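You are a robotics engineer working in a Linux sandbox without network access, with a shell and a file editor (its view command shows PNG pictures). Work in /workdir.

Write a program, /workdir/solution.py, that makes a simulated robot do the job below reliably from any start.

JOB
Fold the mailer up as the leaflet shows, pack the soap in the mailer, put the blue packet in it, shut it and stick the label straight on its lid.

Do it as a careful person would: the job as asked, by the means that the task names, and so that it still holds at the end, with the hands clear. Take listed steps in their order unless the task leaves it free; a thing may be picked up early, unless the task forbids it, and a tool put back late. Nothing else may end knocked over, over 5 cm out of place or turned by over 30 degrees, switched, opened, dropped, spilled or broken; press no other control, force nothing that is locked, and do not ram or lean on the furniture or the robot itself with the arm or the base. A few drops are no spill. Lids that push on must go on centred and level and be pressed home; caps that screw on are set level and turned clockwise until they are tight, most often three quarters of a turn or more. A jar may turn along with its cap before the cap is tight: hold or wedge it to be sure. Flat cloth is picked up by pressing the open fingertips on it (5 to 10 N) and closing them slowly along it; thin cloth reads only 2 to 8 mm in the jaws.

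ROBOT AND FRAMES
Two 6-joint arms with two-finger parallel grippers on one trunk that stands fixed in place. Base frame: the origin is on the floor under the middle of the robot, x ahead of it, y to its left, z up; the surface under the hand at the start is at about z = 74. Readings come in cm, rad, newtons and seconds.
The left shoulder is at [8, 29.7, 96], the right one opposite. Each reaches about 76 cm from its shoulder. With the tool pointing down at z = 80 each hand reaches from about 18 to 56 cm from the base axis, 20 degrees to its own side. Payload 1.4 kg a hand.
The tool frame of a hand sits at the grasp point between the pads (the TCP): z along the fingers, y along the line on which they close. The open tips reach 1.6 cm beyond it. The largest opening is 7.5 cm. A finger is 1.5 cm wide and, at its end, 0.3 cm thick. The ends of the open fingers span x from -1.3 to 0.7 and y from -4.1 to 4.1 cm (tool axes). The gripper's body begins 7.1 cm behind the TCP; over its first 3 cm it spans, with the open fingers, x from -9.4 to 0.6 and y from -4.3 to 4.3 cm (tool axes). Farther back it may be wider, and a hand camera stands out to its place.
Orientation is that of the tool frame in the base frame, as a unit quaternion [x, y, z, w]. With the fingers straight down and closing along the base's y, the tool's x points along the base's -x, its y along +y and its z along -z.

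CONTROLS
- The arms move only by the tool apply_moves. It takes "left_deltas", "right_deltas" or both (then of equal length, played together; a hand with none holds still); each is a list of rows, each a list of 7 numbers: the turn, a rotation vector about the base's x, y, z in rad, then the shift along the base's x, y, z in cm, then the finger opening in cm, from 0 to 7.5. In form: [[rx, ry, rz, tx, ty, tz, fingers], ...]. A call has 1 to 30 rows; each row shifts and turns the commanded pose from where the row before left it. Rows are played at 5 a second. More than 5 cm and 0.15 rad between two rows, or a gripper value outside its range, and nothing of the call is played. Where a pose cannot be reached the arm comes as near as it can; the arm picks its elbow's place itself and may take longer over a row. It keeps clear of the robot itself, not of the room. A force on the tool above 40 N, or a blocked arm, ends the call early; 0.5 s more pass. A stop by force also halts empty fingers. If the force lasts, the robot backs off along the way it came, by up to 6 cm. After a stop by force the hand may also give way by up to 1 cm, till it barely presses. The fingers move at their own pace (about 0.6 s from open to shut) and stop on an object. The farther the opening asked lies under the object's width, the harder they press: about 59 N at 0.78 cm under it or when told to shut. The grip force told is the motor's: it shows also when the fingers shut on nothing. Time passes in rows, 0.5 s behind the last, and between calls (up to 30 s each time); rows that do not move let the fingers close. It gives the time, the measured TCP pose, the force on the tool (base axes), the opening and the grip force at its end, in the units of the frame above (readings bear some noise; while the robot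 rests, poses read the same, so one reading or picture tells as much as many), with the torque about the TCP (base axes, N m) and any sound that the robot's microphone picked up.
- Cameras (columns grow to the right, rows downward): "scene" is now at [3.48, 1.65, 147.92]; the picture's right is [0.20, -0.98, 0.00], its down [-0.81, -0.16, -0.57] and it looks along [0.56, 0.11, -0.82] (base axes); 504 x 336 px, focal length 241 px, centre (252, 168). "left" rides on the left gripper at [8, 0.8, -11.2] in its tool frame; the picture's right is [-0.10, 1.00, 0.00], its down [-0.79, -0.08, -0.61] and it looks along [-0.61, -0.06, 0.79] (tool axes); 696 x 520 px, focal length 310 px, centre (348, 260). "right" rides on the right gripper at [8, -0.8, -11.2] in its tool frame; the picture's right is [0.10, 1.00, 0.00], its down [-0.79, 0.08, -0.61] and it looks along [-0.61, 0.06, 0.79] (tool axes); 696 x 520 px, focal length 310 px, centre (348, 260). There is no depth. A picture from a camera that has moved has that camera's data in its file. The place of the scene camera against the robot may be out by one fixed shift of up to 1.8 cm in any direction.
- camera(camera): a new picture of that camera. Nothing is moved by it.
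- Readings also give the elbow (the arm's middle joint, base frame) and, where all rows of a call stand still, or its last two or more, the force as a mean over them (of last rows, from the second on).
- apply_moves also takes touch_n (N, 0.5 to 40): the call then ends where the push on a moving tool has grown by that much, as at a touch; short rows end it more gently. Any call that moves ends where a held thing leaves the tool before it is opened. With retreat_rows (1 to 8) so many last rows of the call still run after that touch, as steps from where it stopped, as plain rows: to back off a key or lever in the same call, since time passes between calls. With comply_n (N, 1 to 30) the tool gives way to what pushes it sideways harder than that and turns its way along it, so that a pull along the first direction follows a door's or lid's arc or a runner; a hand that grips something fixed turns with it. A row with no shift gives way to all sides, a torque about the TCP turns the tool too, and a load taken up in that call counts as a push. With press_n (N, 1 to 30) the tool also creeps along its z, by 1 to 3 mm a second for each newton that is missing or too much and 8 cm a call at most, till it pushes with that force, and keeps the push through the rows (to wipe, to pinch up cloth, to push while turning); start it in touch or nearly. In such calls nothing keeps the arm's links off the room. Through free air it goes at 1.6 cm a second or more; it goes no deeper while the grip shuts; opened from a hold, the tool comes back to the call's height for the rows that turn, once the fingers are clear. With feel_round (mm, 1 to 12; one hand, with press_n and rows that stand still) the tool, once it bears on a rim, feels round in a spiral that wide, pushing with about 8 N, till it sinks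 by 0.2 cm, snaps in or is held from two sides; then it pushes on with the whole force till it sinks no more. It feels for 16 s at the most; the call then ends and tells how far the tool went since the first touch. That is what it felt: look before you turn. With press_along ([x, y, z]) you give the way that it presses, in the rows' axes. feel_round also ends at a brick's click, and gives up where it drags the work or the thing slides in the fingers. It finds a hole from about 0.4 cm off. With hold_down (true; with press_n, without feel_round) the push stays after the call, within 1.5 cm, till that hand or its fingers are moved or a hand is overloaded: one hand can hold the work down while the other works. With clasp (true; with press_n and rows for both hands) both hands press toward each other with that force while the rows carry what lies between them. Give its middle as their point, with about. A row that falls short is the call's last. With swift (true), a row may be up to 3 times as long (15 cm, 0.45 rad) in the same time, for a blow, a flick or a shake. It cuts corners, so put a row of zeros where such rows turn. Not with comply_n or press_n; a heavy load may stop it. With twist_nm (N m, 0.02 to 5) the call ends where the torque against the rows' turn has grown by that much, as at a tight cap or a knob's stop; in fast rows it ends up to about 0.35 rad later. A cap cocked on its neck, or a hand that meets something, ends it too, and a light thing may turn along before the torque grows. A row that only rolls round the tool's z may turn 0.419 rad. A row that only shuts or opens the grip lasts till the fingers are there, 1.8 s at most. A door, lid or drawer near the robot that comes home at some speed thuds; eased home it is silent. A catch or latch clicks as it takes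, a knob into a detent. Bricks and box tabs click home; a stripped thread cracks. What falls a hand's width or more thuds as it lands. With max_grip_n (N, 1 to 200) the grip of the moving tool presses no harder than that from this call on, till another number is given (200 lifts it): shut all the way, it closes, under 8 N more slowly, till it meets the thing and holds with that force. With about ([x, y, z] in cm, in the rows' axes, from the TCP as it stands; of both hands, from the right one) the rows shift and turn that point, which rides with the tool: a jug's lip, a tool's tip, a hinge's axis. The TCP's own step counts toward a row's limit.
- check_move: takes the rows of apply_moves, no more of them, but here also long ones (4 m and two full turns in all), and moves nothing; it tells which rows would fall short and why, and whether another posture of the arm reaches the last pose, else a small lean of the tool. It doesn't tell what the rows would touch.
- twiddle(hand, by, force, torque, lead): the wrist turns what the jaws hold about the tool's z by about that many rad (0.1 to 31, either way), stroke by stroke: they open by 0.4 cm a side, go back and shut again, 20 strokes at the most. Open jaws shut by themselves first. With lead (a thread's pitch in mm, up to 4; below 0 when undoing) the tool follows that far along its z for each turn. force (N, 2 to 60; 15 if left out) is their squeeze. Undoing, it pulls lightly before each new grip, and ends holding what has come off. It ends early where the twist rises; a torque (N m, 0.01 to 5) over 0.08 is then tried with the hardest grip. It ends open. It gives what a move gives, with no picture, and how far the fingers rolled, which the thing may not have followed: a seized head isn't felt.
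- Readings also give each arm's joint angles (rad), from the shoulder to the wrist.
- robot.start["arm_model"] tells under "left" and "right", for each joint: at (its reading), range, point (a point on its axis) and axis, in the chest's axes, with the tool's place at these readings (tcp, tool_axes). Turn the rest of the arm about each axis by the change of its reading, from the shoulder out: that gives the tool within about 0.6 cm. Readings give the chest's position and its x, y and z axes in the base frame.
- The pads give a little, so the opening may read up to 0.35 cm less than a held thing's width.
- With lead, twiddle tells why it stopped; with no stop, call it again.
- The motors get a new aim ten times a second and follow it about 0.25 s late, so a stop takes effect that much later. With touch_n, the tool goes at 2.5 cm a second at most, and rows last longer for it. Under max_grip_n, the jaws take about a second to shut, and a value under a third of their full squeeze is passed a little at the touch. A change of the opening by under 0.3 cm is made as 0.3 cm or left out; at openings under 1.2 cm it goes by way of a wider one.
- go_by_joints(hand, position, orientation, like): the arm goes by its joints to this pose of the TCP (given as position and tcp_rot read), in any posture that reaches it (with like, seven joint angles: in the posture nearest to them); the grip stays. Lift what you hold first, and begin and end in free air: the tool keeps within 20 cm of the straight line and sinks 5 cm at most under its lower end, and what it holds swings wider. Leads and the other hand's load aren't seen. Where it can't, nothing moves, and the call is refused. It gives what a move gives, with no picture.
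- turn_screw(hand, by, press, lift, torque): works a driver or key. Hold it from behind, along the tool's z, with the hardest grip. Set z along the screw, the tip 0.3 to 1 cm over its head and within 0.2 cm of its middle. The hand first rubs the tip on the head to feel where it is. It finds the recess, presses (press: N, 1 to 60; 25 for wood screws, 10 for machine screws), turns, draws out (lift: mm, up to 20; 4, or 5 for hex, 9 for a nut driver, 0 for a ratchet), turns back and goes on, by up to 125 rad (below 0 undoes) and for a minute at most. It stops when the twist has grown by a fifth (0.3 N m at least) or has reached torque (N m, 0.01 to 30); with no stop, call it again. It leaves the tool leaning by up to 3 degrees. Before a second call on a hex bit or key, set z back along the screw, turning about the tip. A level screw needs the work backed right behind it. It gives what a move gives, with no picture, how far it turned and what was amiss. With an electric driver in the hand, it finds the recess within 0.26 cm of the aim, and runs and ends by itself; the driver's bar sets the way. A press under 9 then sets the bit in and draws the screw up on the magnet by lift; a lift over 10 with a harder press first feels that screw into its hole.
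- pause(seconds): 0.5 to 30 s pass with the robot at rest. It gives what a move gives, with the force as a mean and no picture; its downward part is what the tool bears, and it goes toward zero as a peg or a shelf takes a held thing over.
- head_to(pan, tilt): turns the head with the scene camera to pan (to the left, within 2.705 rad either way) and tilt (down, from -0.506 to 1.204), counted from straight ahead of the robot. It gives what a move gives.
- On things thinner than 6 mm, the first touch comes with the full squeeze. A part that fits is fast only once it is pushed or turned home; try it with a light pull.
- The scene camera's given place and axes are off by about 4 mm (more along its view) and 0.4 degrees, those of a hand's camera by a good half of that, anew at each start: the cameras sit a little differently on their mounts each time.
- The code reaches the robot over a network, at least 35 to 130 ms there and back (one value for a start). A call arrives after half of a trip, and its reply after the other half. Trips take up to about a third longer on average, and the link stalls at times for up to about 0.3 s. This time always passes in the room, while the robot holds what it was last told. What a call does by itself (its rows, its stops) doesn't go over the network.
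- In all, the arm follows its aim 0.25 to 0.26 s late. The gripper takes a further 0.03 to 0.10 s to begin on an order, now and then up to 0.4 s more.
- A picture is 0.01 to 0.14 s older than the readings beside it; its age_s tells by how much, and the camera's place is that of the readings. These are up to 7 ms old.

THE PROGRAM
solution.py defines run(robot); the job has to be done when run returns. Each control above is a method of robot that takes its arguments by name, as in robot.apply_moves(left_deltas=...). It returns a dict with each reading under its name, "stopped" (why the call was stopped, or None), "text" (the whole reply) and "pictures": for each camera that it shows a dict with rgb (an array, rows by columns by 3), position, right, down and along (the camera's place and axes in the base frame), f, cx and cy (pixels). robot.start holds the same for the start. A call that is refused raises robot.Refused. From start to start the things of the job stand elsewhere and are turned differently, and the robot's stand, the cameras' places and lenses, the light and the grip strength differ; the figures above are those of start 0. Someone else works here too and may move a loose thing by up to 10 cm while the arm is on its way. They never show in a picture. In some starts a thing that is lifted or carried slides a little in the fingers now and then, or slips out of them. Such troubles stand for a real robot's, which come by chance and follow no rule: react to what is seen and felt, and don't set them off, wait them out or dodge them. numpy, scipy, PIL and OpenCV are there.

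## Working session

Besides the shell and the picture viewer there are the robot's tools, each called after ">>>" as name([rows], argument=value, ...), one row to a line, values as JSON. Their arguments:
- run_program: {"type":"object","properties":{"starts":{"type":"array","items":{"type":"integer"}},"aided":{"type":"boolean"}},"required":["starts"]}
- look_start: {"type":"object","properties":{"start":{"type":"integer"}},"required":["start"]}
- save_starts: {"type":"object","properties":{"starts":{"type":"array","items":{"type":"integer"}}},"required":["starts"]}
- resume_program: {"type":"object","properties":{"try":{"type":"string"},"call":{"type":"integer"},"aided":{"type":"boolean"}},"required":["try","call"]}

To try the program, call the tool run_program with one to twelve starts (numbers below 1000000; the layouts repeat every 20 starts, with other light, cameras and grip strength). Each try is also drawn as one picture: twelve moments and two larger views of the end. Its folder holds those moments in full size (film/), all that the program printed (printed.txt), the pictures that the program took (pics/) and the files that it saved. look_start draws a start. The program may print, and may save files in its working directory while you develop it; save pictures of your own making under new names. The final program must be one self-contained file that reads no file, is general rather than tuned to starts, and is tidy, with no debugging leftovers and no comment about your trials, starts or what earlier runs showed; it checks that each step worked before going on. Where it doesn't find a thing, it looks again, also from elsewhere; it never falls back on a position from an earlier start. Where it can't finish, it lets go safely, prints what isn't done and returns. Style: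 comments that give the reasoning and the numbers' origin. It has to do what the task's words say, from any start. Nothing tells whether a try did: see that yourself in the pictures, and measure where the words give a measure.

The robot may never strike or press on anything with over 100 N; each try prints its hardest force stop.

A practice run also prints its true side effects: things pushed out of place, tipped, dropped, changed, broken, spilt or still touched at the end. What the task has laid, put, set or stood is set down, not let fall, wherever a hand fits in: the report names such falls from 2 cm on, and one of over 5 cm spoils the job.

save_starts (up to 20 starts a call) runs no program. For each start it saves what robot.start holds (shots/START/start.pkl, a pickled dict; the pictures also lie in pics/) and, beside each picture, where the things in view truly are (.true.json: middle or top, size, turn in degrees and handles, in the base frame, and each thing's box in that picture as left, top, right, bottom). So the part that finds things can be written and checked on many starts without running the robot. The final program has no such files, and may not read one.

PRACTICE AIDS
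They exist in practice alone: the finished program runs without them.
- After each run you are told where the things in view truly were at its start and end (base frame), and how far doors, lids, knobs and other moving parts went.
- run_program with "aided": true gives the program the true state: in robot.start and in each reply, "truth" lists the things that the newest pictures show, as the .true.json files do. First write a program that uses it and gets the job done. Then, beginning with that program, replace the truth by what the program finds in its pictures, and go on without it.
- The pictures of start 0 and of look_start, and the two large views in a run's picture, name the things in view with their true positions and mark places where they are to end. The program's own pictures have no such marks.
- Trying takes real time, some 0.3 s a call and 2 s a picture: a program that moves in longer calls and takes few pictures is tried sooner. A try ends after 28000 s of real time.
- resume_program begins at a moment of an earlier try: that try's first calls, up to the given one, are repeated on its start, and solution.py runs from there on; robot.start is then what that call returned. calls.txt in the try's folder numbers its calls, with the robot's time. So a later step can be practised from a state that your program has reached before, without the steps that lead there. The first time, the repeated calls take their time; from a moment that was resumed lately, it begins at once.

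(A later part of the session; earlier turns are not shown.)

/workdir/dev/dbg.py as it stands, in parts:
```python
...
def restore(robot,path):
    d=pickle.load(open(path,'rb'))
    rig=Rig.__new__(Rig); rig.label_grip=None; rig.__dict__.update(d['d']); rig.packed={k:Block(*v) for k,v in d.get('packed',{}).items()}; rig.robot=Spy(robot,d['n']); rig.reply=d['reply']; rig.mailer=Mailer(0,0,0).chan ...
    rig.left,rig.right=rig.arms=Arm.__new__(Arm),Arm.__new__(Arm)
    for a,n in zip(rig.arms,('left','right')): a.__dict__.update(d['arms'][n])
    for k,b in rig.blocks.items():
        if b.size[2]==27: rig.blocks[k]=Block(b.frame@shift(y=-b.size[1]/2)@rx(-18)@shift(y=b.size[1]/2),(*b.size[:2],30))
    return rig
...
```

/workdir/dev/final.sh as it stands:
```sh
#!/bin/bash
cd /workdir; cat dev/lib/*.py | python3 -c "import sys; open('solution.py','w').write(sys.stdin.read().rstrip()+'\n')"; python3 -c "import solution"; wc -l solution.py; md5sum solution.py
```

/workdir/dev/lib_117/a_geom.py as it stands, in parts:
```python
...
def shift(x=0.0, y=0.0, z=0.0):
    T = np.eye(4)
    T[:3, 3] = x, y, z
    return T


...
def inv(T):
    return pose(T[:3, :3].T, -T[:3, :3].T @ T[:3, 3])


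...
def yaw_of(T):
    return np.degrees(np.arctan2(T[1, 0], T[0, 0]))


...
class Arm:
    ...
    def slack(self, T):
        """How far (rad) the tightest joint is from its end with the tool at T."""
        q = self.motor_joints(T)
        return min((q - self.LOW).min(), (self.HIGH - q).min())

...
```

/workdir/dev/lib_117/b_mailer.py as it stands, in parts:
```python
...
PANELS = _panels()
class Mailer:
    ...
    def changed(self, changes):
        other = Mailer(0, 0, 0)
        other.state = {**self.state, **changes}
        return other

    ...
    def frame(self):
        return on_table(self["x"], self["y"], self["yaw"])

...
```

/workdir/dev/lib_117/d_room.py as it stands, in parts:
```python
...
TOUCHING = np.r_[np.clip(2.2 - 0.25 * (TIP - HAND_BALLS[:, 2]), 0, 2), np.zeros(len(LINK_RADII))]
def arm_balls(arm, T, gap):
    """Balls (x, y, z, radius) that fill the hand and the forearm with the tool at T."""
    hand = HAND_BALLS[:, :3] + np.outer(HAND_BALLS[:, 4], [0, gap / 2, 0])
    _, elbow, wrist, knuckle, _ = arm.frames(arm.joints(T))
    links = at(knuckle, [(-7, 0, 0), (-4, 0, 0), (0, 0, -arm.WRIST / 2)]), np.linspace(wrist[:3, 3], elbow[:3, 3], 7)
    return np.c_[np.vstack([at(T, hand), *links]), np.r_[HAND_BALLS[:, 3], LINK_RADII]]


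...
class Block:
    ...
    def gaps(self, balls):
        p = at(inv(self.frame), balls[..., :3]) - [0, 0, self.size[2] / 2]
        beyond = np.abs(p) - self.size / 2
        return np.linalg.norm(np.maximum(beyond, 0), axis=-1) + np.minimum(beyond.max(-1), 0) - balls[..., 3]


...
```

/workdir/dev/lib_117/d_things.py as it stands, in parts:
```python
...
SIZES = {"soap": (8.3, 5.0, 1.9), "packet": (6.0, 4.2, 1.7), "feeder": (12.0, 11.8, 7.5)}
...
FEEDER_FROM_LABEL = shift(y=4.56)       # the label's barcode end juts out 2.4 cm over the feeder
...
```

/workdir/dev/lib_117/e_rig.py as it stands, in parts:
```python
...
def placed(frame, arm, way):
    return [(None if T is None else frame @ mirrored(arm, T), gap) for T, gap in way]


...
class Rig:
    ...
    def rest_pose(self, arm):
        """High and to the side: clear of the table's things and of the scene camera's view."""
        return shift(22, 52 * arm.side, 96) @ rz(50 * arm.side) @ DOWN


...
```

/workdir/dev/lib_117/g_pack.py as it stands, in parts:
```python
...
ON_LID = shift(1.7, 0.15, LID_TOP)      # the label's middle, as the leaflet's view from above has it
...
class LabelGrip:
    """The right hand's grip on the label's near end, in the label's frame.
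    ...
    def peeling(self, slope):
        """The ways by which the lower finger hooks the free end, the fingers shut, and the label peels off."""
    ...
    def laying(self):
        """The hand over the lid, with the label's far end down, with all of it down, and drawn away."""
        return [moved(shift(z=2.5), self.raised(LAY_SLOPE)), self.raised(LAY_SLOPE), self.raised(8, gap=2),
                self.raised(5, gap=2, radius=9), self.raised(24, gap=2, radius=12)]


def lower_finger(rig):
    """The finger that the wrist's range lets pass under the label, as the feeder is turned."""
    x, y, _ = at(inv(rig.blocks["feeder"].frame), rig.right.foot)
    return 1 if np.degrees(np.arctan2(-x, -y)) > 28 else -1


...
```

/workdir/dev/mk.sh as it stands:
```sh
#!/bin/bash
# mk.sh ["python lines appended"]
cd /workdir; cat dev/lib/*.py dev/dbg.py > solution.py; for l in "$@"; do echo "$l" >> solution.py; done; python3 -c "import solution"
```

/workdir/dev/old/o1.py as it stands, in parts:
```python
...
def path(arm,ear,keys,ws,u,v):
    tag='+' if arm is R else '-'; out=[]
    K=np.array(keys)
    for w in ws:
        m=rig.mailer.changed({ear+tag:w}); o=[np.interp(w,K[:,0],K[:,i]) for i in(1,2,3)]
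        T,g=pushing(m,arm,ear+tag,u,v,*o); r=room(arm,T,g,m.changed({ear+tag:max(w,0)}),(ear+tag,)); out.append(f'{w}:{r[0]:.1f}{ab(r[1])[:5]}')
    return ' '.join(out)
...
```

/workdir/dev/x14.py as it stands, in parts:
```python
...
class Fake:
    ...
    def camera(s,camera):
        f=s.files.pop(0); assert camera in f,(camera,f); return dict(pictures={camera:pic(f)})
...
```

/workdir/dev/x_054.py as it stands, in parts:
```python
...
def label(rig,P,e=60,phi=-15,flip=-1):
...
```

View /workdir/v/a.png

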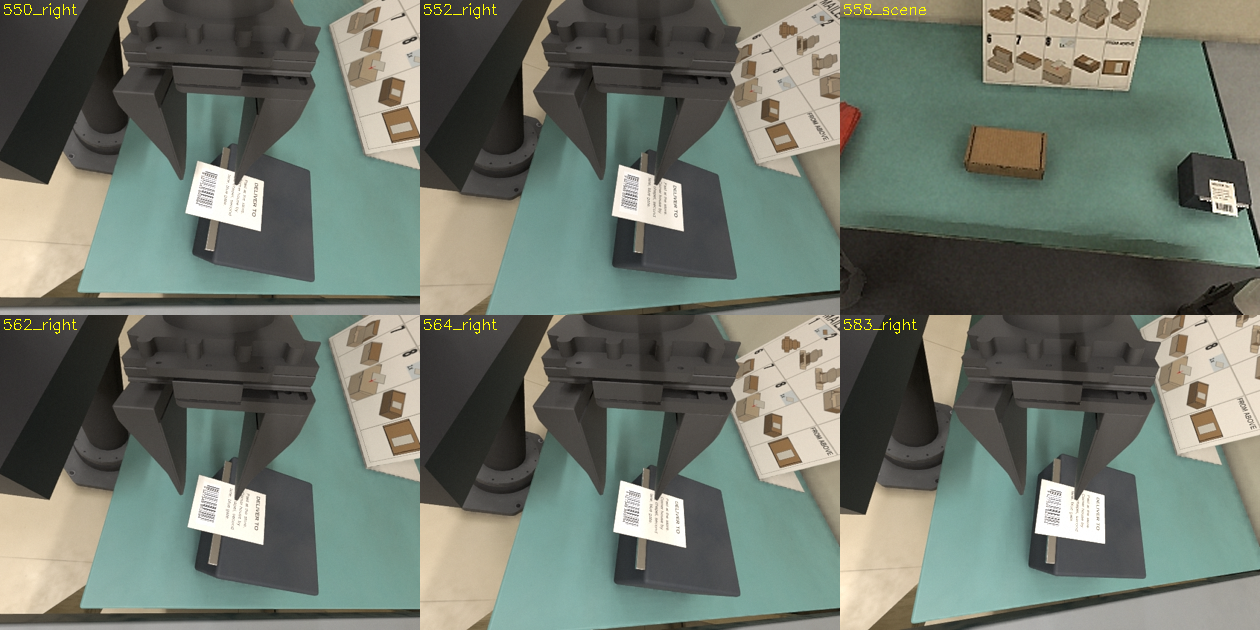

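```bash
cd /workdir && grep -H "Trouble in laying" runs/{09[4-9],1[01]?}_*/printed.txt | sed 's/runs.//; s/.printed.txt:Trouble in laying the label on the lid//' ; cat > solution.py <<'E'
def run(robot):
    s=robot.start
    print(s['stopped']); print([(k,s[k]) for k in s if k.startswith('right_') and 'elbow' not in k])
    r=robot.camera(camera='right'); robot.camera(camera='scene')
    print([(t['name'],t['centre'],t.get('yaw'),t.get('tilt')) for t in r['truth'] if 'label' in t['name']])
E
```

```text
118_start296: the right hand was stopped.
118_start296: the label stayed on the feeder.
118_start297: no room for the right hand.
118_start297: no room for the right hand.
118_start299: the label stayed on the feeder.
118_start299: the label stayed on the feeder.
```

>>> resume_program(try="118_start296", call=522, aided=true)

```text
start 296: the program ran to its end; ended at 922 s after 2 calls; force stops 1, the hardest at 61 N; side effects: pk label is still touched; picture: runs/119_start296/film.png
truly, at the start (base frame, cm): mailer middle [40.5, -1.2, 74.1], turned 103.0 degrees; soap middle [33.6, 25.2, 74.9], turned 144.0 degrees; mailer inside top [40.1, -1.3, 74.3], turned 103.0 degrees; blue packet middle [44.3, 38.5, 74.8], turned 23.0 degrees; label middle [31.6, -42.2, 81.5], turned -96.0 degrees; mailer right inner wall middle [36.5, 16.2, 74.1], turned to 0.0 degrees (shut 90.0, open 0.0); mailer left back ear middle [35.5, -13.9, 74.1], turned to 0.0 degrees (shut 90.0, open 0.0); mailer left lid wing middle [27.6, -14.5, 74.1], turned to 0.0 degrees (shut 90.0, open 0.0); mailer right wall top middle [37.1, 13.4, 74.1], turned to -0.0 degrees (shut 90.0, open 0.0); mailer back wall middle [32.9, -3.0, 74.1], turned to -0.0 degrees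 (shut 90.0, open 0.0); mailer lid middle [25.4, -4.7, 74.1], turned to -0.0 degrees (shut 90.0, open 0.0); mailer right outer wall middle [37.8, 10.5, 74.1], turned to -0.0 degrees (shut 90.0, open 0.0); mailer left outer wall middle [43.2, -12.9, 74.1], turned to -0.0 degrees (shut 90.0, open 0.0); mailer right back ear middle [30.5, 8.0, 74.1], turned to 0.0 degrees (shut 90.0, open 0.0); mailer left wall top middle [43.9, -15.8, 74.1], turned to -0.0 degrees (shut 90.0, open 0.0); mailer right front ear middle [45.4, 11.5, 74.1], turned to -0.0 degrees (shut 90.0, open 0.0)
truly, at the end (base frame, cm): mailer middle [40.8, 5.5, 74.1], turned -91.0 degrees; soap middle [40.9, 8.2, 75.2], turned -91.0 degrees; mailer inside top [41.2, 5.5, 74.3], turned -91.0 degrees; blue packet middle [40.7, 1.1, 75.1], turned 179.0 degrees; label middle [32.2, -42.3, 82.6], turned -96.0 degrees; label feeder middle [36.1, -42.7, 77.7], turned -96.0 degrees; folded red t-shirt middle [41.9, 55.5, 77.1], turned -89.0 degrees; folded red t-shirt middle [42.2, 55.9, 75.0], turned -91.0 degrees; mailer right front ear middle [37.7, -3.5, 76.7], turned to 89.4 degrees (shut 90.0, open 0.0); mailer right wall top middle [40.6, -3.5, 79.5], turned to 81.7 degrees (shut 90.0, open 0.0); mailer right outer wall middle [40.6, -3.9, 76.8], turned to 89.5 degrees (shut 90.0, open 0.0); bottle cap middle [38.7, -80.5, 75.1], turned 90.0 degrees; mailer right inner wall middle [40.6, -3.2, 77.0], turned to 97.4 degrees (shut 90.0, open 0.0); mailer right lid wing middle [40.7, -2.8, 77.3], turned to 88.8 degrees (shut 90.0, open 0.0); mailer right back ear middle [43.5, -3.6, 76.6], turned to 89.5 degrees (shut 90.0, open 0.0); mailer left front ear middle [38.1, 14.6, 76.7], turned to 89.4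 degrees (shut 90.0, open 0.0)
truly, parts that move: mailer right inner wall turns from 90 (shut) to 0 (open) degrees: 0 at the start, -0.1 to 102.1 on the way, 97.4 at the end; mailer left back ear turns from 90 (shut) to 0 (open) degrees: 0 at the start, -1.1 to 136.3 on the way, 89.5 at the end; mailer left lid wing turns from 90 (shut) to 0 (open) degrees: 0 at the start, 0 to 138 on the way, 88.8 at the end; mailer right wall top turns from 90 (shut) to 0 (open) degrees: -0 at the start, -0.2 to 98.2 on the way, 81.7 at the end; mailer back wall turns from 90 (shut) to 0 (open) degrees: -0 at the start, -0 to 91.5 on the way, 91.2 at the end; mailer lid turns from 90 (shut) to 0 (open) degrees: -0 at the start, -4.6 to 91.5 on the way, 91.3 at the end; mailer right outer wall turns from 90 (shut) to 0 (open) degrees: -0 at the start, -0 to 90.5 on the way, 89.5 at the end; mailer left outer wall turns from 90 (shut) to 0 (open) degrees: -0 at the start, -0 to 90.5 on the way, 89.5 at the end
stopped in row 8 (right hand): the force on the tool passed its limit at 61 N (the readings are from after the stop); the commanded pose is now the measured one
[('right_position', [29.24, -42.14, 84.71]), ('right_tcp_rot', [-0.667, 0.7, -0.229, 0.111]), ('right_ft_force', [-3.5, 0.9, 6.0]), ('right_mean force', [-4.55, 3.98, 9.2]), ('right_wrist_torque', [0.04, 0.02, 0.07]), ('right_finger_gap', 0.04), ('right_grasp_force', 16.6), ('right_joint angles', [-0.298, -0.323, 0.0, 2.826, 0.126, 1.6, -1.829])]
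[('label', [32.2, -42.3, 82.6], -96.0, 0), ('label feeder', [36.1, -42.7, 77.7], -96.0, 0)]
```

```bash
cd /workdir && dev/final.sh && ls runs/119_start296/pics
```

```text
2528 solution.py
31ca08beded08994affd661345ba72e8  solution.py
575_right.json
575_right.png
576_scene.json
576_scene.png
```

```bash
cd /workdir && dev/mk.sh && cat > dev/x16.py <<'E'
import sys; sys.path.insert(0,'/workdir')
from solution import *
class F: start={}; Refused=Exception
rig=restore(F,'/workdir/runs/089_start117/keep_13.pkl')
print({n:(round(T[0,3]),round(T[1,3]),round(yaw_of(T))) for n,T in rig.sites.items()})
fr=rig.blocks['feeder'].frame; print('feeder',fr[:3,3],yaw_of(fr),'mailer',rig.mailer['x'],rig.mailer['y'],rig.mailer['yaw'],lower_finger(rig))
right=rig.right; height=SIZES['feeder'][2]
def rooms(way):
    others=arm_balls(rig.left,rig.rest_pose(rig.left),0); R=[]
    for k,(T,g) in enumerate(way):
        R.append((10*right.slack(T)-.8,f'slack{k}'))
        for name,gap in rig.gaps(right,arm_balls(right,T,g),rig.mailer,others).items():
            al=TOUCHING if name in PANELS or name=='table' else -0.8*(name in rig.blocks)
            R.append(((gap+al).min(),f'{name}{k}'))
    return min(R)
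def best():
    lid=rig.mailer.frame@ON_LID; label=rig.blocks['feeder'].frame@inv(FEEDER_FROM_LABEL); out=[]
    for skew,slope in product(range(-15,46,10),range(45,76,5)):
        grip=LabelGrip(lower_finger(rig),lower_finger(rig)*skew); hook,_,peel=grip.peeling(slope)
        a=rooms(placed(label@shift(z=height),right,[hook[0],peel[-1]])); b=rooms(placed(lid,right,grip.laying()))
        out.append((round(min(a,b)[0],2),skew,slope,round(a[0],1),a[1],round(b[0],1),b[1]))
    return sorted(out)[::-1][:3]
for x,y,yaw in((38.8,9.5,-91),(39.3,9.3,-91),(39,12,-91),(42,9.5,-91),(36,9.5,-91),(39,9.5,-97),(39,9.5,-85)):
    rig.mailer=rig.mailer.changed(dict(x=x,y=y,yaw=yaw)); print(x,y,yaw,best()[:2])
E
python3 dev/x16.py | sed 's/np.float64//g'; dev/final.sh; sed -n '/^def shut_lid/,/^# -----/p' dev/lib/g_pack.py; ls runs/118_start297/pics | grep png | tail -32 | tr '\n' ' '
```

```text
{'lift': (30, 13, -52), 'walls': (30, 13, -87), 'ears-': (38, 16, -90), 'ears+': (42, 24, -98), 'side+': (38, 18, -70), 'side-': (39, 6, -90), 'pack': (39, 8, -52), 'flaps': (31, 4, -86), 'wing': (37, 10, -94), 'shut': (38, 10, -90)}
feeder [ 39.15 -15.32  74.  ] -59.99999999999999 mailer 38.442070833807605 10.066373737188405 -90.73687583294118 -1
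38.8 9.5 -91 [((0.37), 15, 75, (0.9), 'feeder0', (0.4), 'trunk3'), ((0.37), 15, 70, (0.9), 'feeder0', (0.4), 'trunk3')]
39.3 9.3 -91 [((0.85), 15, 75, (0.9), 'feeder0', (0.8), 'trunk3'), ((0.85), 15, 70, (0.9), 'feeder0', (0.8), 'trunk3')]
39 12 -91 [((-0.08), 5, 75, (1.0), 'feeder0', (-0.1), 'trunk3'), ((-0.08), 5, 70, (1.0), 'feeder0', (-0.1), 'trunk3')]
42 9.5 -91 [((1.37), -5, 60, (1.4), 'feeder0', (2.2), 'trunk3'), ((1.36), -15, 55, (1.4), 'slack0', (2.1), 'trunk3')]
36 9.5 -91 [((-2.08), -5, 75, (1.0), 'feeder0', (-2.1), 'trunk3'), ((-2.08), -5, 70, (1.0), 'feeder0', (-2.1), 'trunk3')]
39 9.5 -97 [((0.43), 5, 75, (1.0), 'feeder0', (0.4), 'trunk3'), ((0.43), 5, 70, (1.0), 'feeder0', (0.4), 'trunk3')]
39 9.5 -85 [((0.27), 25, 75, (0.7), 'feeder0', (0.3), 'slack0'), ((0.27), 25, 70, (0.8), 'feeder0', (0.3), 'slack0')]
2528 solution.py
31ca08beded08994affd661345ba72e8  solution.py
def shut_lid(rig):
    """Hold the tuck flap bent well in, so that it passes inside the front wall, and lower the lid."""
    right = rig.right
    for _ in range(2):
        if is_shut(rig):
            return
        lid = rig.see(["lid"])["lid"]
        rig.approach(right, wedge_entry(lid)[0])
    rig.engage(right)
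    rig.move(right, wedge_entry(lid)[1:], 5)
    # A gap of 2.3 cm bends the flap to 140 degrees. Bent more, it would no longer spring out
    # against the front wall, and that is what keeps the lid shut.
    rig.move(right, [wedge(lid, 2 + 18 * k - min(lid, 50), 2.3 + 1.3 * k) for k in (0.75, 0.5, 0.25, 0)],
             5, max_grip_n=40)
    rig.move(right, [wedge(angle, max(2 - angle, -47), 2.3) for angle in range(10, 81, 10) if angle > lid], 5)
    # The hand rolls off the flap about its rear fingertip, and presses the lid home with 20 N.
    rig.move(right, [wedge(82, -38, 2.9), wedge(82, -28, 3.4, 40), wedge(82, -12, 5, 30), wedge(83, 2, 5, 15),
                     wedge(88, 2, 5, 15)], 5)
    for angle in range(92, 108, 3):
        if right.force[2] < 18:
            rig.move(right, [wedge(angle, 2, 5, 15), STAY], 1)
    rig.wait(5)
    rig.move(right, [moved(shift(z=8), wedge(90, 2, 5, 15))], 5)
    right.anchor = None
    rig.expect(dict(lid=90))
    rig.rest(right)
    if not is_shut(rig):
        raise Failed("the lid did not stay shut")


# --------------------------------------------------------------------------- the label
541_scene.png 542_left.png 543_right.png 546_scene.png 547_left.png 548_scene.png 549_left.png 566_scene.png 567_left.png 570_scene.png 571_scene.png 572_scene.png 573_scene.png 574_scene.png 575_scene.png 576_scene.png 577_scene.png 578_scene.png 581_right.png 583_right.png 590_left.png 591_scene.png 592_left.png 593_right.png 618_scene.png 619_left.png 621_scene.png 622_scene.png 652_scene.png 653_left.png 655_scene.png 656_scene.png 
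```

```bash
cd /workdir && md5sum solution.py dev/solution_117.py && wc -l solution.py && ls runs | tail -25 && cat dev/final.sh dev/mk.sh
```

```text
31ca08beded08994affd661345ba72e8  solution.py
31ca08beded08994affd661345ba72e8  dev/solution_117.py
2528 solution.py
113_start283
114_start283
115_start283
116_start283
117_start285
117_start286
117_start287
117_start288
117_start289
117_start290
117_start291
117_start292
117_start293
117_start294
118_start295
118_start296
118_start297
118_start298
118_start299
118_start300
118_start301
118_start302
118_start303
118_start304
119_start296
#!/bin/bash
cd /workdir; cat dev/lib/*.py | python3 -c "import sys; open('solution.py','w').write(sys.stdin.read().rstrip()+'\n')"; python3 -c "import solution"; wc -l solution.py; md5sum solution.py
#!/bin/bash
# mk.sh ["python lines appended"]
cd /workdir; cat dev/lib/*.py dev/dbg.py > solution.py; for l in "$@"; do echo "$l" >> solution.py; done; python3 -c "import solution"
```

```bash
cd /workdir && cat dev/lib/h_main.py
```

```text
# --------------------------------------------------------------------------- laying out the work

def stages(rig):
    """For each stage: where the mailer lies best for the arms on a bare table, how it is folded
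    then, and the widest poses of the left and the right hand."""
    walls = dict(front=84, back=82)
    ears = dict.fromkeys(("front", "back", "front ear-", "back ear-", "front ear+", "back ear+"), 90)
    side = {**ears, "side+": 90, "rim+": 90, "inner+": 90}
    tray = {**side, "side-": 90, "rim-": 90, "inner-": 90}
    pushes = {flap: flap_way(flap, walls if "ear" in flap else tray)[::3] for flap in PUSHES}
    ear_pushes = pushes["front ear+"] + pushes["back ear+"]

    def rolling(pivot):
        return [*side_entry(SPRUNG[0], pivot), under_side((60, 0, 0)), under_side(HALF_ROLLED), side_grip(4, 9)]

    return {
        "lift": ((33.5, 5, -60), {}, [scoop(0.7, 0), scoop(*SCOOPING[1]), under_tuck(6), RAISING[-1]],
                 [under_front(25, -2, 4, 1.2, -10), under_front(25, 2.7, 3.8, 0.2, -20)]),
        "walls": ((33.5, 5, -99), dict(front=86), [BESIDE_LID[0], BESIDE_LID[-1], behind_lid(90), behind_lid(148)],
                  [moved(shift(y=-2), front_grip(96, 5)), front_grip(146, 0, 4.2, 4.5, 35),
                   hand(17.5, 0, CARD, 90, 0, 12, 2.5)]),
        "ears-": ((39, 4, -90), walls, ear_pushes, [front_grip(84, 4)]),
        "ears+": ((39, 4, -90), walls, [front_grip(84, 4)], ear_pushes),
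        "side+": ((39, 4, -90), ears, [front_grip(78, 4), lid_grip(STEEP, 4, 7, 70)], rolling(-20)),
        "side-": ((39, 4, -90), side, rolling(-9.5), [side_grip(0)]),
        "pack": ((42, 4, -52), tray, [hand(-4.6, 0, z, 90, 0, 22, 6) for z in (1, 9)],
                 [side_grip(0), side_grip(4, 9), front_grip(90, 5), front_grip(84, 5, 7.5)]),
        "flaps": ((39, 4, -90), tray, [lid_grip(LEVEL), lid_grip(LEVEL, 4, 8)],
                  [front_grip(90)] + pushes["wing+"] + pushes["tuck"]),
        "wing": ((39, 4, -90), tray, pushes["wing+"], [front_grip(90)]),
        "shut": ((39, 4, -90), tray, [WATCHING],
                 [front_grip(90), *wedge_entry(-5), wedge(50, -47, 2.3), wedge(80, -47, 2.3), wedge(90, 2, 5, 15)]
                 + [moved(ON_LID, grip) for grip in LabelGrip(lower_finger(rig), 20 * lower_finger(rig)).laying()]),
    }


def choose_site(rig, best_place, angles, *grips, goods=()):
    """The place nearest to the best one at which mailer and hands keep clear of what stands about.

    Round the given goods, it leaves room for a hand.
    """
    edge = at(shift(z=-TABLE), Mailer(0, 0, 0).changed(angles).balls()[:, :3])
    fixed = [block for name, block in rig.blocks.items() if name not in GOODS]

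    def rooms(site):
        yield rig.over_table(at(site, rectangle((2 * SIDE_X, 2 * WALL_Y)))) + 1
        balls = as_balls(at(site, edge))
        yield min(block.gaps(balls).min() for block in fixed) - 1
        yield from (room_round(rig, name, rig.mailer.moved(site)) - ELBOW_ROOM for name in goods)
        for arm, way in zip(rig.arms, grips):
            for T, gap in placed(site, arm, way):
                yield 25 * arm.slack(T) - 1.5
                balls = arm_balls(arm, T, gap)
                yield min(TRUNK.gaps(balls).min() - 1.5, *(block.gaps(balls).min() - 0.5 for block in fixed))

    offsets = np.array(list(product(range(-8, 9, 1), range(-12, 21, 2), range(-24, 25, 4))))
    costs = np.linalg.norm(offsets * [0.1, 0.05, 0.04], axis=1)
    best, chosen = -np.inf, None
    for k in np.argsort(costs):
        site, room = on_table(*(offsets[k] + best_place)), 1.5
        for each in rooms(site) if room - costs[k] > best else ():
            room = min(room, each)
            if room - costs[k] <= best:
                break
        if room - costs[k] > best:
            best, chosen = room - costs[k], site
    return chosen


def survey(rig):
    """Calibrate, find everything on the table, and decide where each stage is to be done."""
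    rig.mailer, rig.blocks = None, {}
    rig.mailer = calibrate(rig)
    view = rig.overview()
    rig.table = table_outline(view)
    for name in ("feeder", *GOODS):
        look_for(rig, name)
    for k, block in enumerate(find_clutter(view, rig.mailer, list(rig.blocks.values()))):
        rig.blocks[f"thing {k + 1}"] = block
    rig.sites = {name: choose_site(rig, *stage) for name, stage in stages(rig).items()}


def work_area(rig):
    """Balls on all that the mailer and the hands will sweep close over the table."""
    balls = [rig.mailer.moved(blank_frame(row)).balls() for row in blank_way(rig, rig.sites["lift"])[1::2]]
    for name, (_, angles, *grips) in stages(rig).items():
        balls.append(rig.mailer.moved(rig.sites[name]).changed(angles).balls())
        balls += [arm_balls(arm, *grip) for arm, way in zip(rig.arms, grips)
                  for grip in placed(rig.sites[name], arm, way)]
    balls = np.vstack(balls)
    return balls[balls[:, 2] - balls[:, 3] < TABLE + 5]


def make_room(rig):
    """Put the goods aside if they lie where the mailer is to be folded."""
    left = rig.left
    rig.see()
    area = work_area(rig)
    for name in GOODS:
        look_for(rig, name)
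        if rig.blocks[name].gaps(area).min() > 2:
            continue
        spots = np.array([(x, y, TABLE, 0) for x in range(24, 53) for y in range(20, 64)
                          if 22 < np.hypot(x - left.foot[0], y - left.foot[1]) < 46])
        room = np.min([ball_gaps(spots, area), [rig.over_table([spot[:3]]) + 2 for spot in spots]]
                      + [block.gaps(spots) for other, block in rig.blocks.items() if other != name], axis=0)
        x, y = spots[np.argmax(np.minimum(room, 9) - 0.02 * np.hypot(*(spots[:, :2] - HANDY).T)), :2]
        goal = pick_up(rig, name, [on_table(x, y, yaw) for yaw in range(0, 360, 45)])
        rig.travel(left, shift(z=3.5) @ goal, speed=15)
        if not set_down(rig, name, goal, 3.5):
            raise Failed(f"something is in the way of the {name}")
        rig.rest(left)
        look_for(rig, name)


# --------------------------------------------------------------------------- the job

STEPS = (
    ("finding the things", survey),
    ("making room", make_room),
    ("folding the front wall", fold_front),
    ("folding the back wall", fold_back),
    ("folding the left ears", lambda rig: fold_ears(rig, rig.left)),
    ("folding the right ears", lambda rig: fold_ears(rig, rig.right)),
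    ("locking the right side", first_side),
    ("locking the left side", second_side),
    ("packing the soap", lambda rig: pack(rig, "soap")),
    ("packing the blue packet", lambda rig: pack(rig, "packet")),
    ("folding the right wing and the tuck flap", fold_flaps),
    ("folding the left wing", fold_last_wing),
    ("shutting the lid", shut_lid),
    ("laying the label on the lid", lay_label),
    ("pressing the label down", press_label),
    ("checking that the label is straight", check_label),
)


def let_go(rig):
    """Set down what is carried, free both hands and take them out of the way.

    A label that has not touched anything yet is kept for the next attempt.
    """
    keeping = None if rig.label_grip is None else rig.right
    for arm in rig.arms:
        arm.command = arm.reading.copy()
        if arm is not keeping:
            if len(arm.load):
                rig.feel(arm, shift(z=TABLE + TIP - arm.here[2, 3]) @ arm.here, 4, 2.5)
            if arm.gap > arm.gap_command + CARD / 2 or arm.anchor is not None and arm.gap < CARD:
                rig.follow({arm: [(None, min(arm.gap + 1.5, 7.5))] * 2})
            arm.load = NO_LOAD
    for arm in rig.arms:
        if arm.anchor is not None or rig.clearance(arm, arm_balls(arm, arm.here, arm.gap)) < 1:
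            back = [shift(z=0.3 * d) @ arm.here @ shift(z=-d) for d in range(1, 8)]
            rig.follow({arm: [(T, None) for T in back if arm.slack(T) > 0] + [STAY]}, 5)
        arm.command, arm.anchor = arm.reading.copy(), None
    for arm in rig.arms:
        try:
            rig.rest(arm)
        except Failed as why:
            print(f"The {arm.name} hand stays where it is: {why}.")


def attempt(rig, name, step):
    for _ in range(4):
        try:
            step(rig)
            return True
        except (Failed, rig.robot.Refused, ValueError, cv2.error) as why:    # the last two: nothing to fit to
            print(f"Trouble in {name}: {why}.")
        try:
            let_go(rig)
        except rig.robot.Refused as why:
            print(f"The hands could not be freed: {why}.")
    return False


def run(robot):
    rig = Rig(robot)
    for k, (name, step) in enumerate(STEPS):
        if not attempt(rig, name, step):
            print("Not done: " + ", ".join(name for name, _ in STEPS[k:]) + ".")
            return
    print("The mailer is folded, packed, shut and labelled.")
```

```bash
cd /workdir && md5sum solution.py && cat dev/lib/g_pack.py
```

```text
31ca08beded08994affd661345ba72e8  solution.py
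# --------------------------------------------------------------------------- packing

# For each of the goods: its place in the mailer, which leaves 1 cm to spare beside the lid's
# wings, and the direction and the width across which it is gripped.
GOODS = {"soap": (shift(-2.55, 0.2, CARD), 90, 5.2), "packet": (shift(4.6, 0.2, CARD) @ rz(90), 0, 6.0)}
HANDY = (38, 34)    # where the left hand can grip a thing however it is turned
GENTLE = 7.5        # newtons: holds a light carton without denting it


def look_for(rig, name):
    """Find the soap, the packet or the feeder from the head, turning it if need be."""
    for pan in PANS:
        view = rig.overview(pan)
        place = find_feeder(view) if name == "feeder" else find_goods(view, name, feeder=rig.blocks["feeder"])
        if place is not None:
            rig.blocks[name] = Block(place, SIZES[name])
            return
    raise Failed(f"the {name} is not in sight")


def grip_on(name, place):
    """The direction and the width across which one of the goods is gripped, and the fingers' gap before."""
    if place[2, 3] > TABLE:     # between the mailer's walls there is room only across its narrow side
        return 90, SIZES[name][1], SIZES[name][1] + 1.2
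    return *GOODS[name][1:], 7.5


def carrying_ways(name, place, goals):
    """(cost, way) options: the hand before and at the thing's place, and over and at a goal."""
    across, width, gap = grip_on(name, place)
    ways = []
    for yaw, pitch, lean in product((across, across + 180), (-30, -15, 0, 8, 15, 22, 30, 38, 45), (-3, 0, 3)):
        # The lowest corner of the open fingers stays 0.35 cm over the table.
        z = 0.35 + np.abs(np.sin(np.radians([pitch, lean]))) @ [0.8, 3.75]
        G = hand(0, 0, z, yaw, lean, pitch)[0]
        ways += [(0.02 * abs(pitch - 10) + 0.08 * abs(lean),
                  [(place @ G @ shift(z=-6), gap), (place @ G, gap),
                   (shift(z=7.5) @ goal @ G, width + 0.6), (goal @ G, width + 0.6)]) for goal in goals]
    return ways


def nudge(rig, name, place):
    """Slide a thing that cannot be gripped where it lies, under a fingertip. Returns its new pose."""
    arm, top = rig.left, at(place, SIZES[name][2] * UP)

    def merit(step):
        balls = as_balls(top + np.outer([0.6, 1], step))
        room = min(gap.min() for other, gap in rig.gaps(arm, balls).items() if other != "table")
        return 3 * min(room, 5) - np.linalg.norm((top + step)[:2] - HANDY)

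    if place[2, 3] > TABLE:     # it has fallen into the mailer, too near a wall
        x, y, _ = at(inv(rig.mailer.frame), top)
        step = rig.mailer.frame[:3, :3] @ (np.clip(x, -2.5, 4.5) - x, -y, 0)
    else:
        step = max((at(rz(yaw), [10, 0, 0]) for yaw in range(0, 360, 15)), key=merit)
    way = rig.choose(arm, [(0.03 * pitch, [moved(shift(*offset), hand(*top, yaw, 0, pitch, 0, TOE))
                                           for offset in (3 * UP, 0.3 * UP, step + 0.3 * UP)])
                           for yaw in range(-180, 180, 15) for pitch in range(10, 70, 5)])
    rig.travel(arm, *way[0])
    rig.go(arm, *way[1], speed=6)
    if not rig.feel(arm, shift(z=-1.5) @ way[1][0], 3, 1.5):
        raise Failed(f"the {name} is no longer there")
    rig.follow({arm: [STAY] * 3 + [(shift(*step) @ arm.aim, 0)]}, 4, press_n=3, press_along=[0, 0, -1])
    rig.lift_off(arm)
    return shift(*0.9 * step) @ place


def sight(rig, name, place):
    """Where the left hand's camera sees one of the goods, which last lay at place."""
    seen = find_goods(rig.look(rig.left), name, Grid(place[:2, 3], (16, 16), 0.25), place[2, 3] - TABLE)
    if seen is None:
        raise Failed(f"the {name} is no longer there")
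    return seen @ rz(180) if abs(yaw_of(inv(place) @ seen)) > 90 else seen


def pick_up(rig, name, goals):
    """Take one of the goods with a grip that suits one of the goals. Returns the hand's pose there."""
    arm, place = rig.left, rig.blocks.pop(name).frame
    _, width, gap = grip_on(name, place)
    for _ in range(7):
        try:
            (before, _), (grip, _), _, (goal, _) = rig.choose(arm, [        # rather not turn the hand round
                (cost + 0.15 * np.linalg.norm(step_between(arm.here, way[0][0])[1]), way)
                for cost, way in carrying_ways(name, place, goals)])
        except Failed:
            place = nudge(rig, name, place)
            continue
        rig.travel(arm, before, gap)
        seen = sight(rig, name, place)
        if alike(place, seen, 0.25, 3):
            rig.settle(arm, blend(before, grip, 0.5))
            seen = sight(rig, name, place)      # it may have been moved meanwhile
            if alike(place, seen, 0.6, 5):
                break
            rig.go(arm, before)
        place = seen
    else:
        raise Failed(f"the {name} cannot be got at")
    if rig.feel(arm, grip, 6, 2.5):
        raise Failed(f"a finger came down on the {name}")
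    rig.follow({arm: [(None, 0)] * 10}, max_grip_n=GENTLE)
    if abs(arm.gap - width) > 0.7:
        raise Failed(f"the {name} was missed")
    corners = at(inv(grip), Block(place, SIZES[name]).corners())
    arm.load = np.vstack([corners, (corners + np.roll(corners, 1, 0)) / 2])
    rig.go(arm, blend(before, grip, 0.4))
    return goal


def check_held(arm, name):
    if arm.gap < SIZES[name][1] - 0.6:
        arm.load = NO_LOAD
        raise Failed(f"the {name} slipped out of the fingers")


def set_down(rig, name, goal, height):
    """Lower what the left hand carries from this height, and let go if it gets down. Returns whether it did."""
    arm = rig.left
    rig.settle(arm, shift(z=height) @ goal, 0.15)
    check_held(arm, name)
    rig.feel(arm, shift(z=-0.5) @ goal, 4, 2.5)
    check_held(arm, name)
    down = arm.here[2, 3] < goal[2, 3] + 1.2        # it may have slid that far in the fingers
    if down:
        rig.follow({arm: [(None, arm.gap + 0.65)] * 2})
        arm.load = NO_LOAD
    rig.go(arm, shift(z=height) @ goal)
    return down


def in_mailer(rig, view, name):
    """The pose of one of the goods on the mailer's floor, or on what is packed there; else None."""
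    frame = rig.mailer.frame
    grid = Grid(frame[:2, 3], (12, 12), 0.25)
    seen = find_goods(view, name, grid, CARD)
    if seen is None or np.any(np.abs(at(inv(frame), seen[:3, 3])[:2]) > (7.5, 4.5)):
        return None
    for block in rig.packed.values():
        if block.gaps(as_balls([at(inv(frame), seen[:3, 3])])) < 1:
            return find_goods(view, name, grid, CARD + block.size[2])
    return seen


def free_place(rig, name):
    """Its usual place in the mailer, or else midway between what is packed and the lid's right wing."""
    place = GOODS[name][0].copy()
    for block in rig.packed.values():
        place[0, 3] = np.clip((block.corners()[:, 0].max() + WING_X - CARD) / 2, place[0, 3], place[0, 3] + 0.9)
    return place


ELBOW_ROOM = 6      # what the open hand needs beside the thing that it picks up


def room_round(rig, name, mailer):
    """How far one of the goods is from the mailer, as seen from above."""
    return rig.blocks[name].gaps(as_balls(mailer.balls()[:, :3] * [1, 1, 0] + TABLE * UP)).min()


def note_packed(rig, name):
    seen = in_mailer(rig, rig.look(rig.left), name)
    if seen is None:
        rig.rest(rig.left)
        rig.see(["lid"])
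        seen = in_mailer(rig, rig.overview(), name)
    if seen is None:
        raise Failed(f"the {name} is not to be seen in the mailer")
    rig.packed[name] = Block(inv(rig.mailer.frame) @ seen, SIZES[name])


def lay_in(rig, name):
    left, frame = rig.left, rig.mailer.frame
    goal = inv(frame) @ pick_up(rig, name, [frame @ free_place(rig, name) @ rz(yaw) for yaw in (0, 180)])
    over = shift(0, -1.5, 8) @ goal         # a little toward the front, so as not to brush the lid
    rig.travel(left, frame @ over, speed=15)
    for x, y in ((0, 0), (0.5, -0.5), (0.5, 0.5)):
        frame = rig.see(["lid"]).frame
        rig.travel(left, frame @ over, speed=15)
        down = set_down(rig, name, frame @ shift(x, y) @ goal, 5.8)
        rig.go(left, frame @ over)
        if down:
            break
    else:
        raise Failed(f"the {name} does not go in")
    note_packed(rig, name)


def pack(rig, name):
    rig.rest(rig.left)
    rig.see(["lid"])
    fallen = in_mailer(rig, rig.overview(), name)
    if fallen is None:
        look_for(rig, name)
        if room_round(rig, name, rig.mailer) < ELBOW_ROOM:
            fetch(rig, choose_site(rig, *stages(rig)["pack"], goods=[name]))
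            rig.rest(rig.right)
        lay_in(rig, name)
        return
    # It has slipped out of the fingers into the mailer: take it up again and lay it in its place.
    rig.blocks[name] = Block(fallen, SIZES[name])
    try:
        lay_in(rig, name)
    except Failed as why:
        let_go(rig)
        note_packed(rig, name)
        print(f"The {name} stays in the mailer as it fell: {why}.")


# --------------------------------------------------------------------------- shutting

def fold_flaps(rig):
    """The right wing and the tuck flap, while the left hand steadies the lid."""
    rig.rest(rig.left)
    fetch(rig, rig.sites["flaps"])
    take_lid(rig, LEVEL)
    for flap in ("wing+", "tuck"):
        fold_flap(rig, rig.right, flap, [])
    leave_lid(rig, LEVEL)


def fold_last_wing(rig):
    hold_front(rig, rig.right, 90, rig.sites["wing"])
    fold_flap(rig, rig.left, "wing+", ["lid"])
    rig.rest(rig.left)
    rig.carry(rig.right, front_grip(90), rig.sites["shut"])
    leave_front(rig, rig.right, 90)


def wedge(lid, lean, gap, pitch=48, below=2.6):
    """The fingers over the fold of the tuck flap, the rear one this far down the back of the lid."""
    P = folded(dict(back=90, lid=lid))["lid"]
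    return hand(*at(P, [1.5, TUCK_Y - below, 0]), 90, lean, pitch, gap, TOE, 1)


def wedge_entry(lid):
    """The open fingers above that fold, and then astride it."""
    above, astride = (wedge(lid - 4, lean - np.clip(lid, 0, 50), 3.6, below=2.3) for lean in (10, 20))
    return moved(shift(*at(rx(0.5 * lid), [0, 0.5, 4.5])), above), astride


WATCHING = hand(14, -1, 23, 90, 0, 40)


def is_shut(rig):
    """A lid that has not caught springs back to 55 degrees, which shows only from the side."""
    rig.approach(rig.left, WATCHING)
    return rig.see(guesses=[dict(lid=angle) for angle in (90, 60, 45, 25, 0)])["lid"] == 90


def shut_lid(rig):
    """Hold the tuck flap bent well in, so that it passes inside the front wall, and lower the lid."""
    right = rig.right
    for _ in range(2):
        if is_shut(rig):
            return
        lid = rig.see(["lid"])["lid"]
        rig.approach(right, wedge_entry(lid)[0])
    rig.engage(right)
    rig.move(right, wedge_entry(lid)[1:], 5)
    # A gap of 2.3 cm bends the flap to 140 degrees. Bent more, it would no longer spring out
    # against the front wall, and that is what keeps the lid shut.
    rig.move(right, [wedge(lid, 2 + 18 * k - min(lid, 50), 2.3 + 1.3 * k) for k in (0.75, 0.5, 0.25, 0)],
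             5, max_grip_n=40)
    rig.move(right, [wedge(angle, max(2 - angle, -47), 2.3) for angle in range(10, 81, 10) if angle > lid], 5)
    # The hand rolls off the flap about its rear fingertip, and presses the lid home with 20 N.
    rig.move(right, [wedge(82, -38, 2.9), wedge(82, -28, 3.4, 40), wedge(82, -12, 5, 30), wedge(83, 2, 5, 15),
                     wedge(88, 2, 5, 15)], 5)
    for angle in range(92, 108, 3):
        if right.force[2] < 18:
            rig.move(right, [wedge(angle, 2, 5, 15), STAY], 1)
    rig.wait(5)
    rig.move(right, [moved(shift(z=8), wedge(90, 2, 5, 15))], 5)
    right.anchor = None
    rig.expect(dict(lid=90))
    rig.rest(right)
    if not is_shut(rig):
        raise Failed("the lid did not stay shut")


# --------------------------------------------------------------------------- the label

LID_TOP = 5.6
ON_LID = shift(1.7, 0.15, LID_TOP)      # the label's middle, as the leaflet's view from above has it
HELD = 1.4                              # how much of its length is between the pads
LAY_SLOPE = 38                          # of the hand as it lays the label; flatter, the wrist meets the trunk
DROOP = 3.5                             # degrees that the held label hangs under the line of the pads


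class LabelGrip:
    """The right hand's grip on the label's near end, in the label's frame.

    finger is the one that goes underneath, and skew turns the hand in the label's plane.
    """

    def __init__(self, finger, skew):
        self.finger, self.skew = finger, skew

    def pose(self, y, z, slope, gap):
        """The lower fingertip at y, z from the near end, with the hand pointing down by slope."""
        return moved(shift(0, y - LABEL[1] / 2, z) @ rx(-slope) @ rz(self.skew),
                     hand(0, 0, 0, -90 * self.finger, 90 * self.finger, 0, gap, 0, self.finger))

    def raised(self, angle, slope=LAY_SLOPE, gap=0, radius=LABEL[1] - HELD):
        """The grip with the label raised by angle about its far end."""
        return self.pose(LABEL[1] - radius * np.cos(np.radians(angle)), radius * np.sin(np.radians(angle)), slope, gap)

    def peeling(self, slope):
        """The ways by which the lower finger hooks the free end, the fingers shut, and the label peels off."""
        # With the lower fingertip 1.1 cm under the label, the upper one stays 0.7 cm over the feeder.
        ahead, gap = 1.1 / np.tan(np.radians(slope)), max(1.8 / np.cos(np.radians(slope)), 4)
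        hook = (ahead - 2.5, 0), (ahead - 1, -1.1), (ahead + 0.1, -1.1), (HELD, 0)
        return ([self.pose(y, z, slope, gap) for y, z in hook],
                [self.pose(HELD, 0.2, slope, max(less, 0)) for less in np.arange(gap - 1, -4, -1)],
                [self.raised(angle, slope, 0, radius)
                 for angle, radius in ((14, 6.1), (29, 6.1), (43, 6.2), (52, 6.6), (54, 10))])

    def laying(self):
        """The hand over the lid, with the label's far end down, with all of it down, and drawn away."""
        return [moved(shift(z=2.5), self.raised(LAY_SLOPE)), self.raised(LAY_SLOPE), self.raised(8, gap=2),
                self.raised(5, gap=2, radius=9), self.raised(24, gap=2, radius=12)]


def lower_finger(rig):
    """The finger that the wrist's range lets pass under the label, as the feeder is turned."""
    x, y, _ = at(inv(rig.blocks["feeder"].frame), rig.right.foot)
    return 1 if np.degrees(np.arctan2(-x, -y)) > 28 else -1


def peel_label(rig):
    """Take the label off the feeder by the end that juts out. Returns the grip."""
    right, height = rig.right, SIZES["feeder"][2]
    look_for(rig, "feeder")
    lid = rig.mailer.frame @ ON_LID
    label = rig.blocks["feeder"].frame @ inv(FEEDER_FROM_LABEL)
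    for _ in range(4):
        options = {}
        for skew, slope in product(range(-15, 46, 10), range(45, 76, 5)):
            grip = LabelGrip(lower_finger(rig), lower_finger(rig) * skew)
            hook, _, peel = grip.peeling(slope)
            options[grip, slope] = (0.03 * abs(slope - 60) + 0.02 * abs(skew - 15),
                                    placed(label @ shift(z=height), right, [hook[0], peel[-1]])
                                    + placed(lid, right, grip.laying()))
        way = rig.choose(right, options.values())
        grip, slope = next(key for key in options if options[key][1] is way)
        rig.travel(right, shift(z=2) @ way[0][0], 4)
        before, label = label, find_label(rig.look(right), label, height)
        if label is None:
            raise Failed("the label is not on the feeder")
        rig.blocks["feeder"].frame = label @ FEEDER_FROM_LABEL
        if alike(before, label, 0.3, 2):
            break
    right.anchor = label @ shift(z=height)
    hook, pinch, peel = grip.peeling(slope)
    rig.move(right, hook, 3)
    rig.move(right, pinch, 5, max_grip_n=30)
    rig.move(right, peel, 3)
    right.load = at(inv(grip.raised(0, 0)[0]), rectangle(LABEL))
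    return grip


def label_slip(rig, grip):
    """How the label lies in the right hand, against how it should, as the left hand's camera sees it."""
    left, right = rig.arms
    held, level = shift(y=HELD - LABEL[1] / 2), shift(z=TABLE)
    plane = right.here @ inv(grip.raised(0, 0)[0]) @ held @ rx(-DROOP) @ inv(held)
    options = []
    for yaw, lean, pitch in product(range(-180, 180, 20), (-20, 0, 20), (0, 15, 30)):
        R = pose(hand(0, 0, 0, yaw, lean, pitch)[0][:3, :3], (0, 0, 0))
        sight = at(R, [-0.26, 0, 0.97])         # well clear of the fingers
        options.append((5 * sight @ plane[:3, 2] + 5, [(looking(left, R, plane[:3, 3] - 22 * sight), 0)]))
    rig.travel(left, *rig.choose(left, options, beside=[(right.here, 0)])[0])
    view = rig.look(left)
    view.camera = level @ inv(plane) @ view.camera
    seen = find_label(view, level, 0)
    if seen is None and find_feeder(rig.overview()) is not None:
        rig.label_grip, right.load = None, NO_LOAD
        raise Failed("the label stayed on the feeder")
    # A look from the other arm is good to about 0.3 cm and 0.8 degrees; a slip has to be three times that.
    return np.eye(4) if seen is None or alike(seen, level, 0.9, 2.4) else inv(level) @ seen


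def lay_label(rig):
    """Lay the label down from its far end. It clings to the right hand unless the left one pins it."""
    left, right = rig.arms
    if rig.label_grip is None:
        if label_on_lid(rig) is not None:
            return
        rig.label_grip = peel_label(rig)
    grip = rig.label_grip
    way = grip.laying()
    rig.travel(right, *placed(rig.mailer.frame @ ON_LID, right, way)[0], speed=12)
    slip = label_slip(rig, grip)
    label = rig.see().frame @ ON_LID
    right.anchor = label @ inv(slip)
    rig.travel(right, *placed(right.anchor, right, way)[0], speed=12)
    *pins, (waiting, _) = rig.choose(left, [
        (0.03 * np.hypot(lean, pitch - 12), [moved(P, hand(0, y, 0, yaw, lean, pitch, 0, TOE))
                                             for P, y in ((label, 2.8), (label, 1), (shift(0, 5, 5) @ label, 2.8))])
        for yaw, lean, pitch in product(range(-180, 180, 20), range(-30, 31, 15), (12, 25, 38, 50))],
        beside=placed(label, right, way[1:]))
    rig.travel(left, waiting, 0)
    rig.label_grip, right.load = None, NO_LOAD
    rig.move(right, way[:2] + [grip.raised(angle) for angle in (29, 22, 15, 8)], 2.5)
    for T, _ in pins:
        rig.follow({left: [(shift(z=0.8) @ left.here, 0), (shift(z=0.8) @ T, 0)]})
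        rig.feel(left, shift(z=-1.2) @ T, 8, 2)
    rig.press(left, 11)
    rig.move(right, [(None, 1), (None, 2), STAY])
    rig.move(right, way[3:], 3)
    right.anchor = None
    rig.lift_off(left, 1.5)
    rig.go(left, waiting)


def label_on_lid(rig):
    """The label's pose on the shut lid, or None."""
    for arm in rig.arms:
        rig.rest(arm)
    wanted = rig.see().frame @ ON_LID
    seen = find_label(rig.overview(), wanted, LID_TOP)
    return seen @ shift(z=LID_TOP) if seen is not None and alike(seen, wanted, 5, 45) else None


def press_label(rig):
    """Dab the label down along its middle and at its corners; rubbing would drag the mailer."""
    left = rig.left
    rig.rest(rig.right)
    shut_lid(rig)
    label = label_on_lid(rig)
    if label is None:
        raise Failed("the label is not on the lid")
    label = label @ shift(z=-CARD)
    points = [(1.4, 3.1), (-1.4, 3.1), (0, 1.9), (0, 0.6), (0, -0.6), (0, -1.9), (1.4, -3.1), (-1.4, -3.1)]
    way = rig.choose(left, [(cost, [(label @ shift(*point) @ inv(label) @ T, 0) for point in [(0, 0, 4)] + points])
                            for cost, T in pressing(label, [(0, 0)])])
    rig.travel(left, *way[0])
    for T, _ in way[1:]:
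        rig.follow({left: [(shift(z=1) @ left.here, 0), (shift(z=0.8) @ T, 0)]})
        rig.feel(left, shift(z=-1.2) @ T, 8, 2)
    rig.lift_off(left, 4)
    if not is_shut(rig):
        raise Failed("the lid has come open")


def check_label(rig):
    label = label_on_lid(rig)
    if label is None or not alike(label, rig.mailer.frame @ ON_LID, 1.5, 6):
        raise Failed("the label does not lie straight on the lid")
    off = inv(rig.mailer.frame @ ON_LID) @ label
    print(f"The label lies {np.hypot(*off[:2, 3]):.1f} cm from its place, turned by {abs(yaw_of(off)):.1f} degrees.")
```

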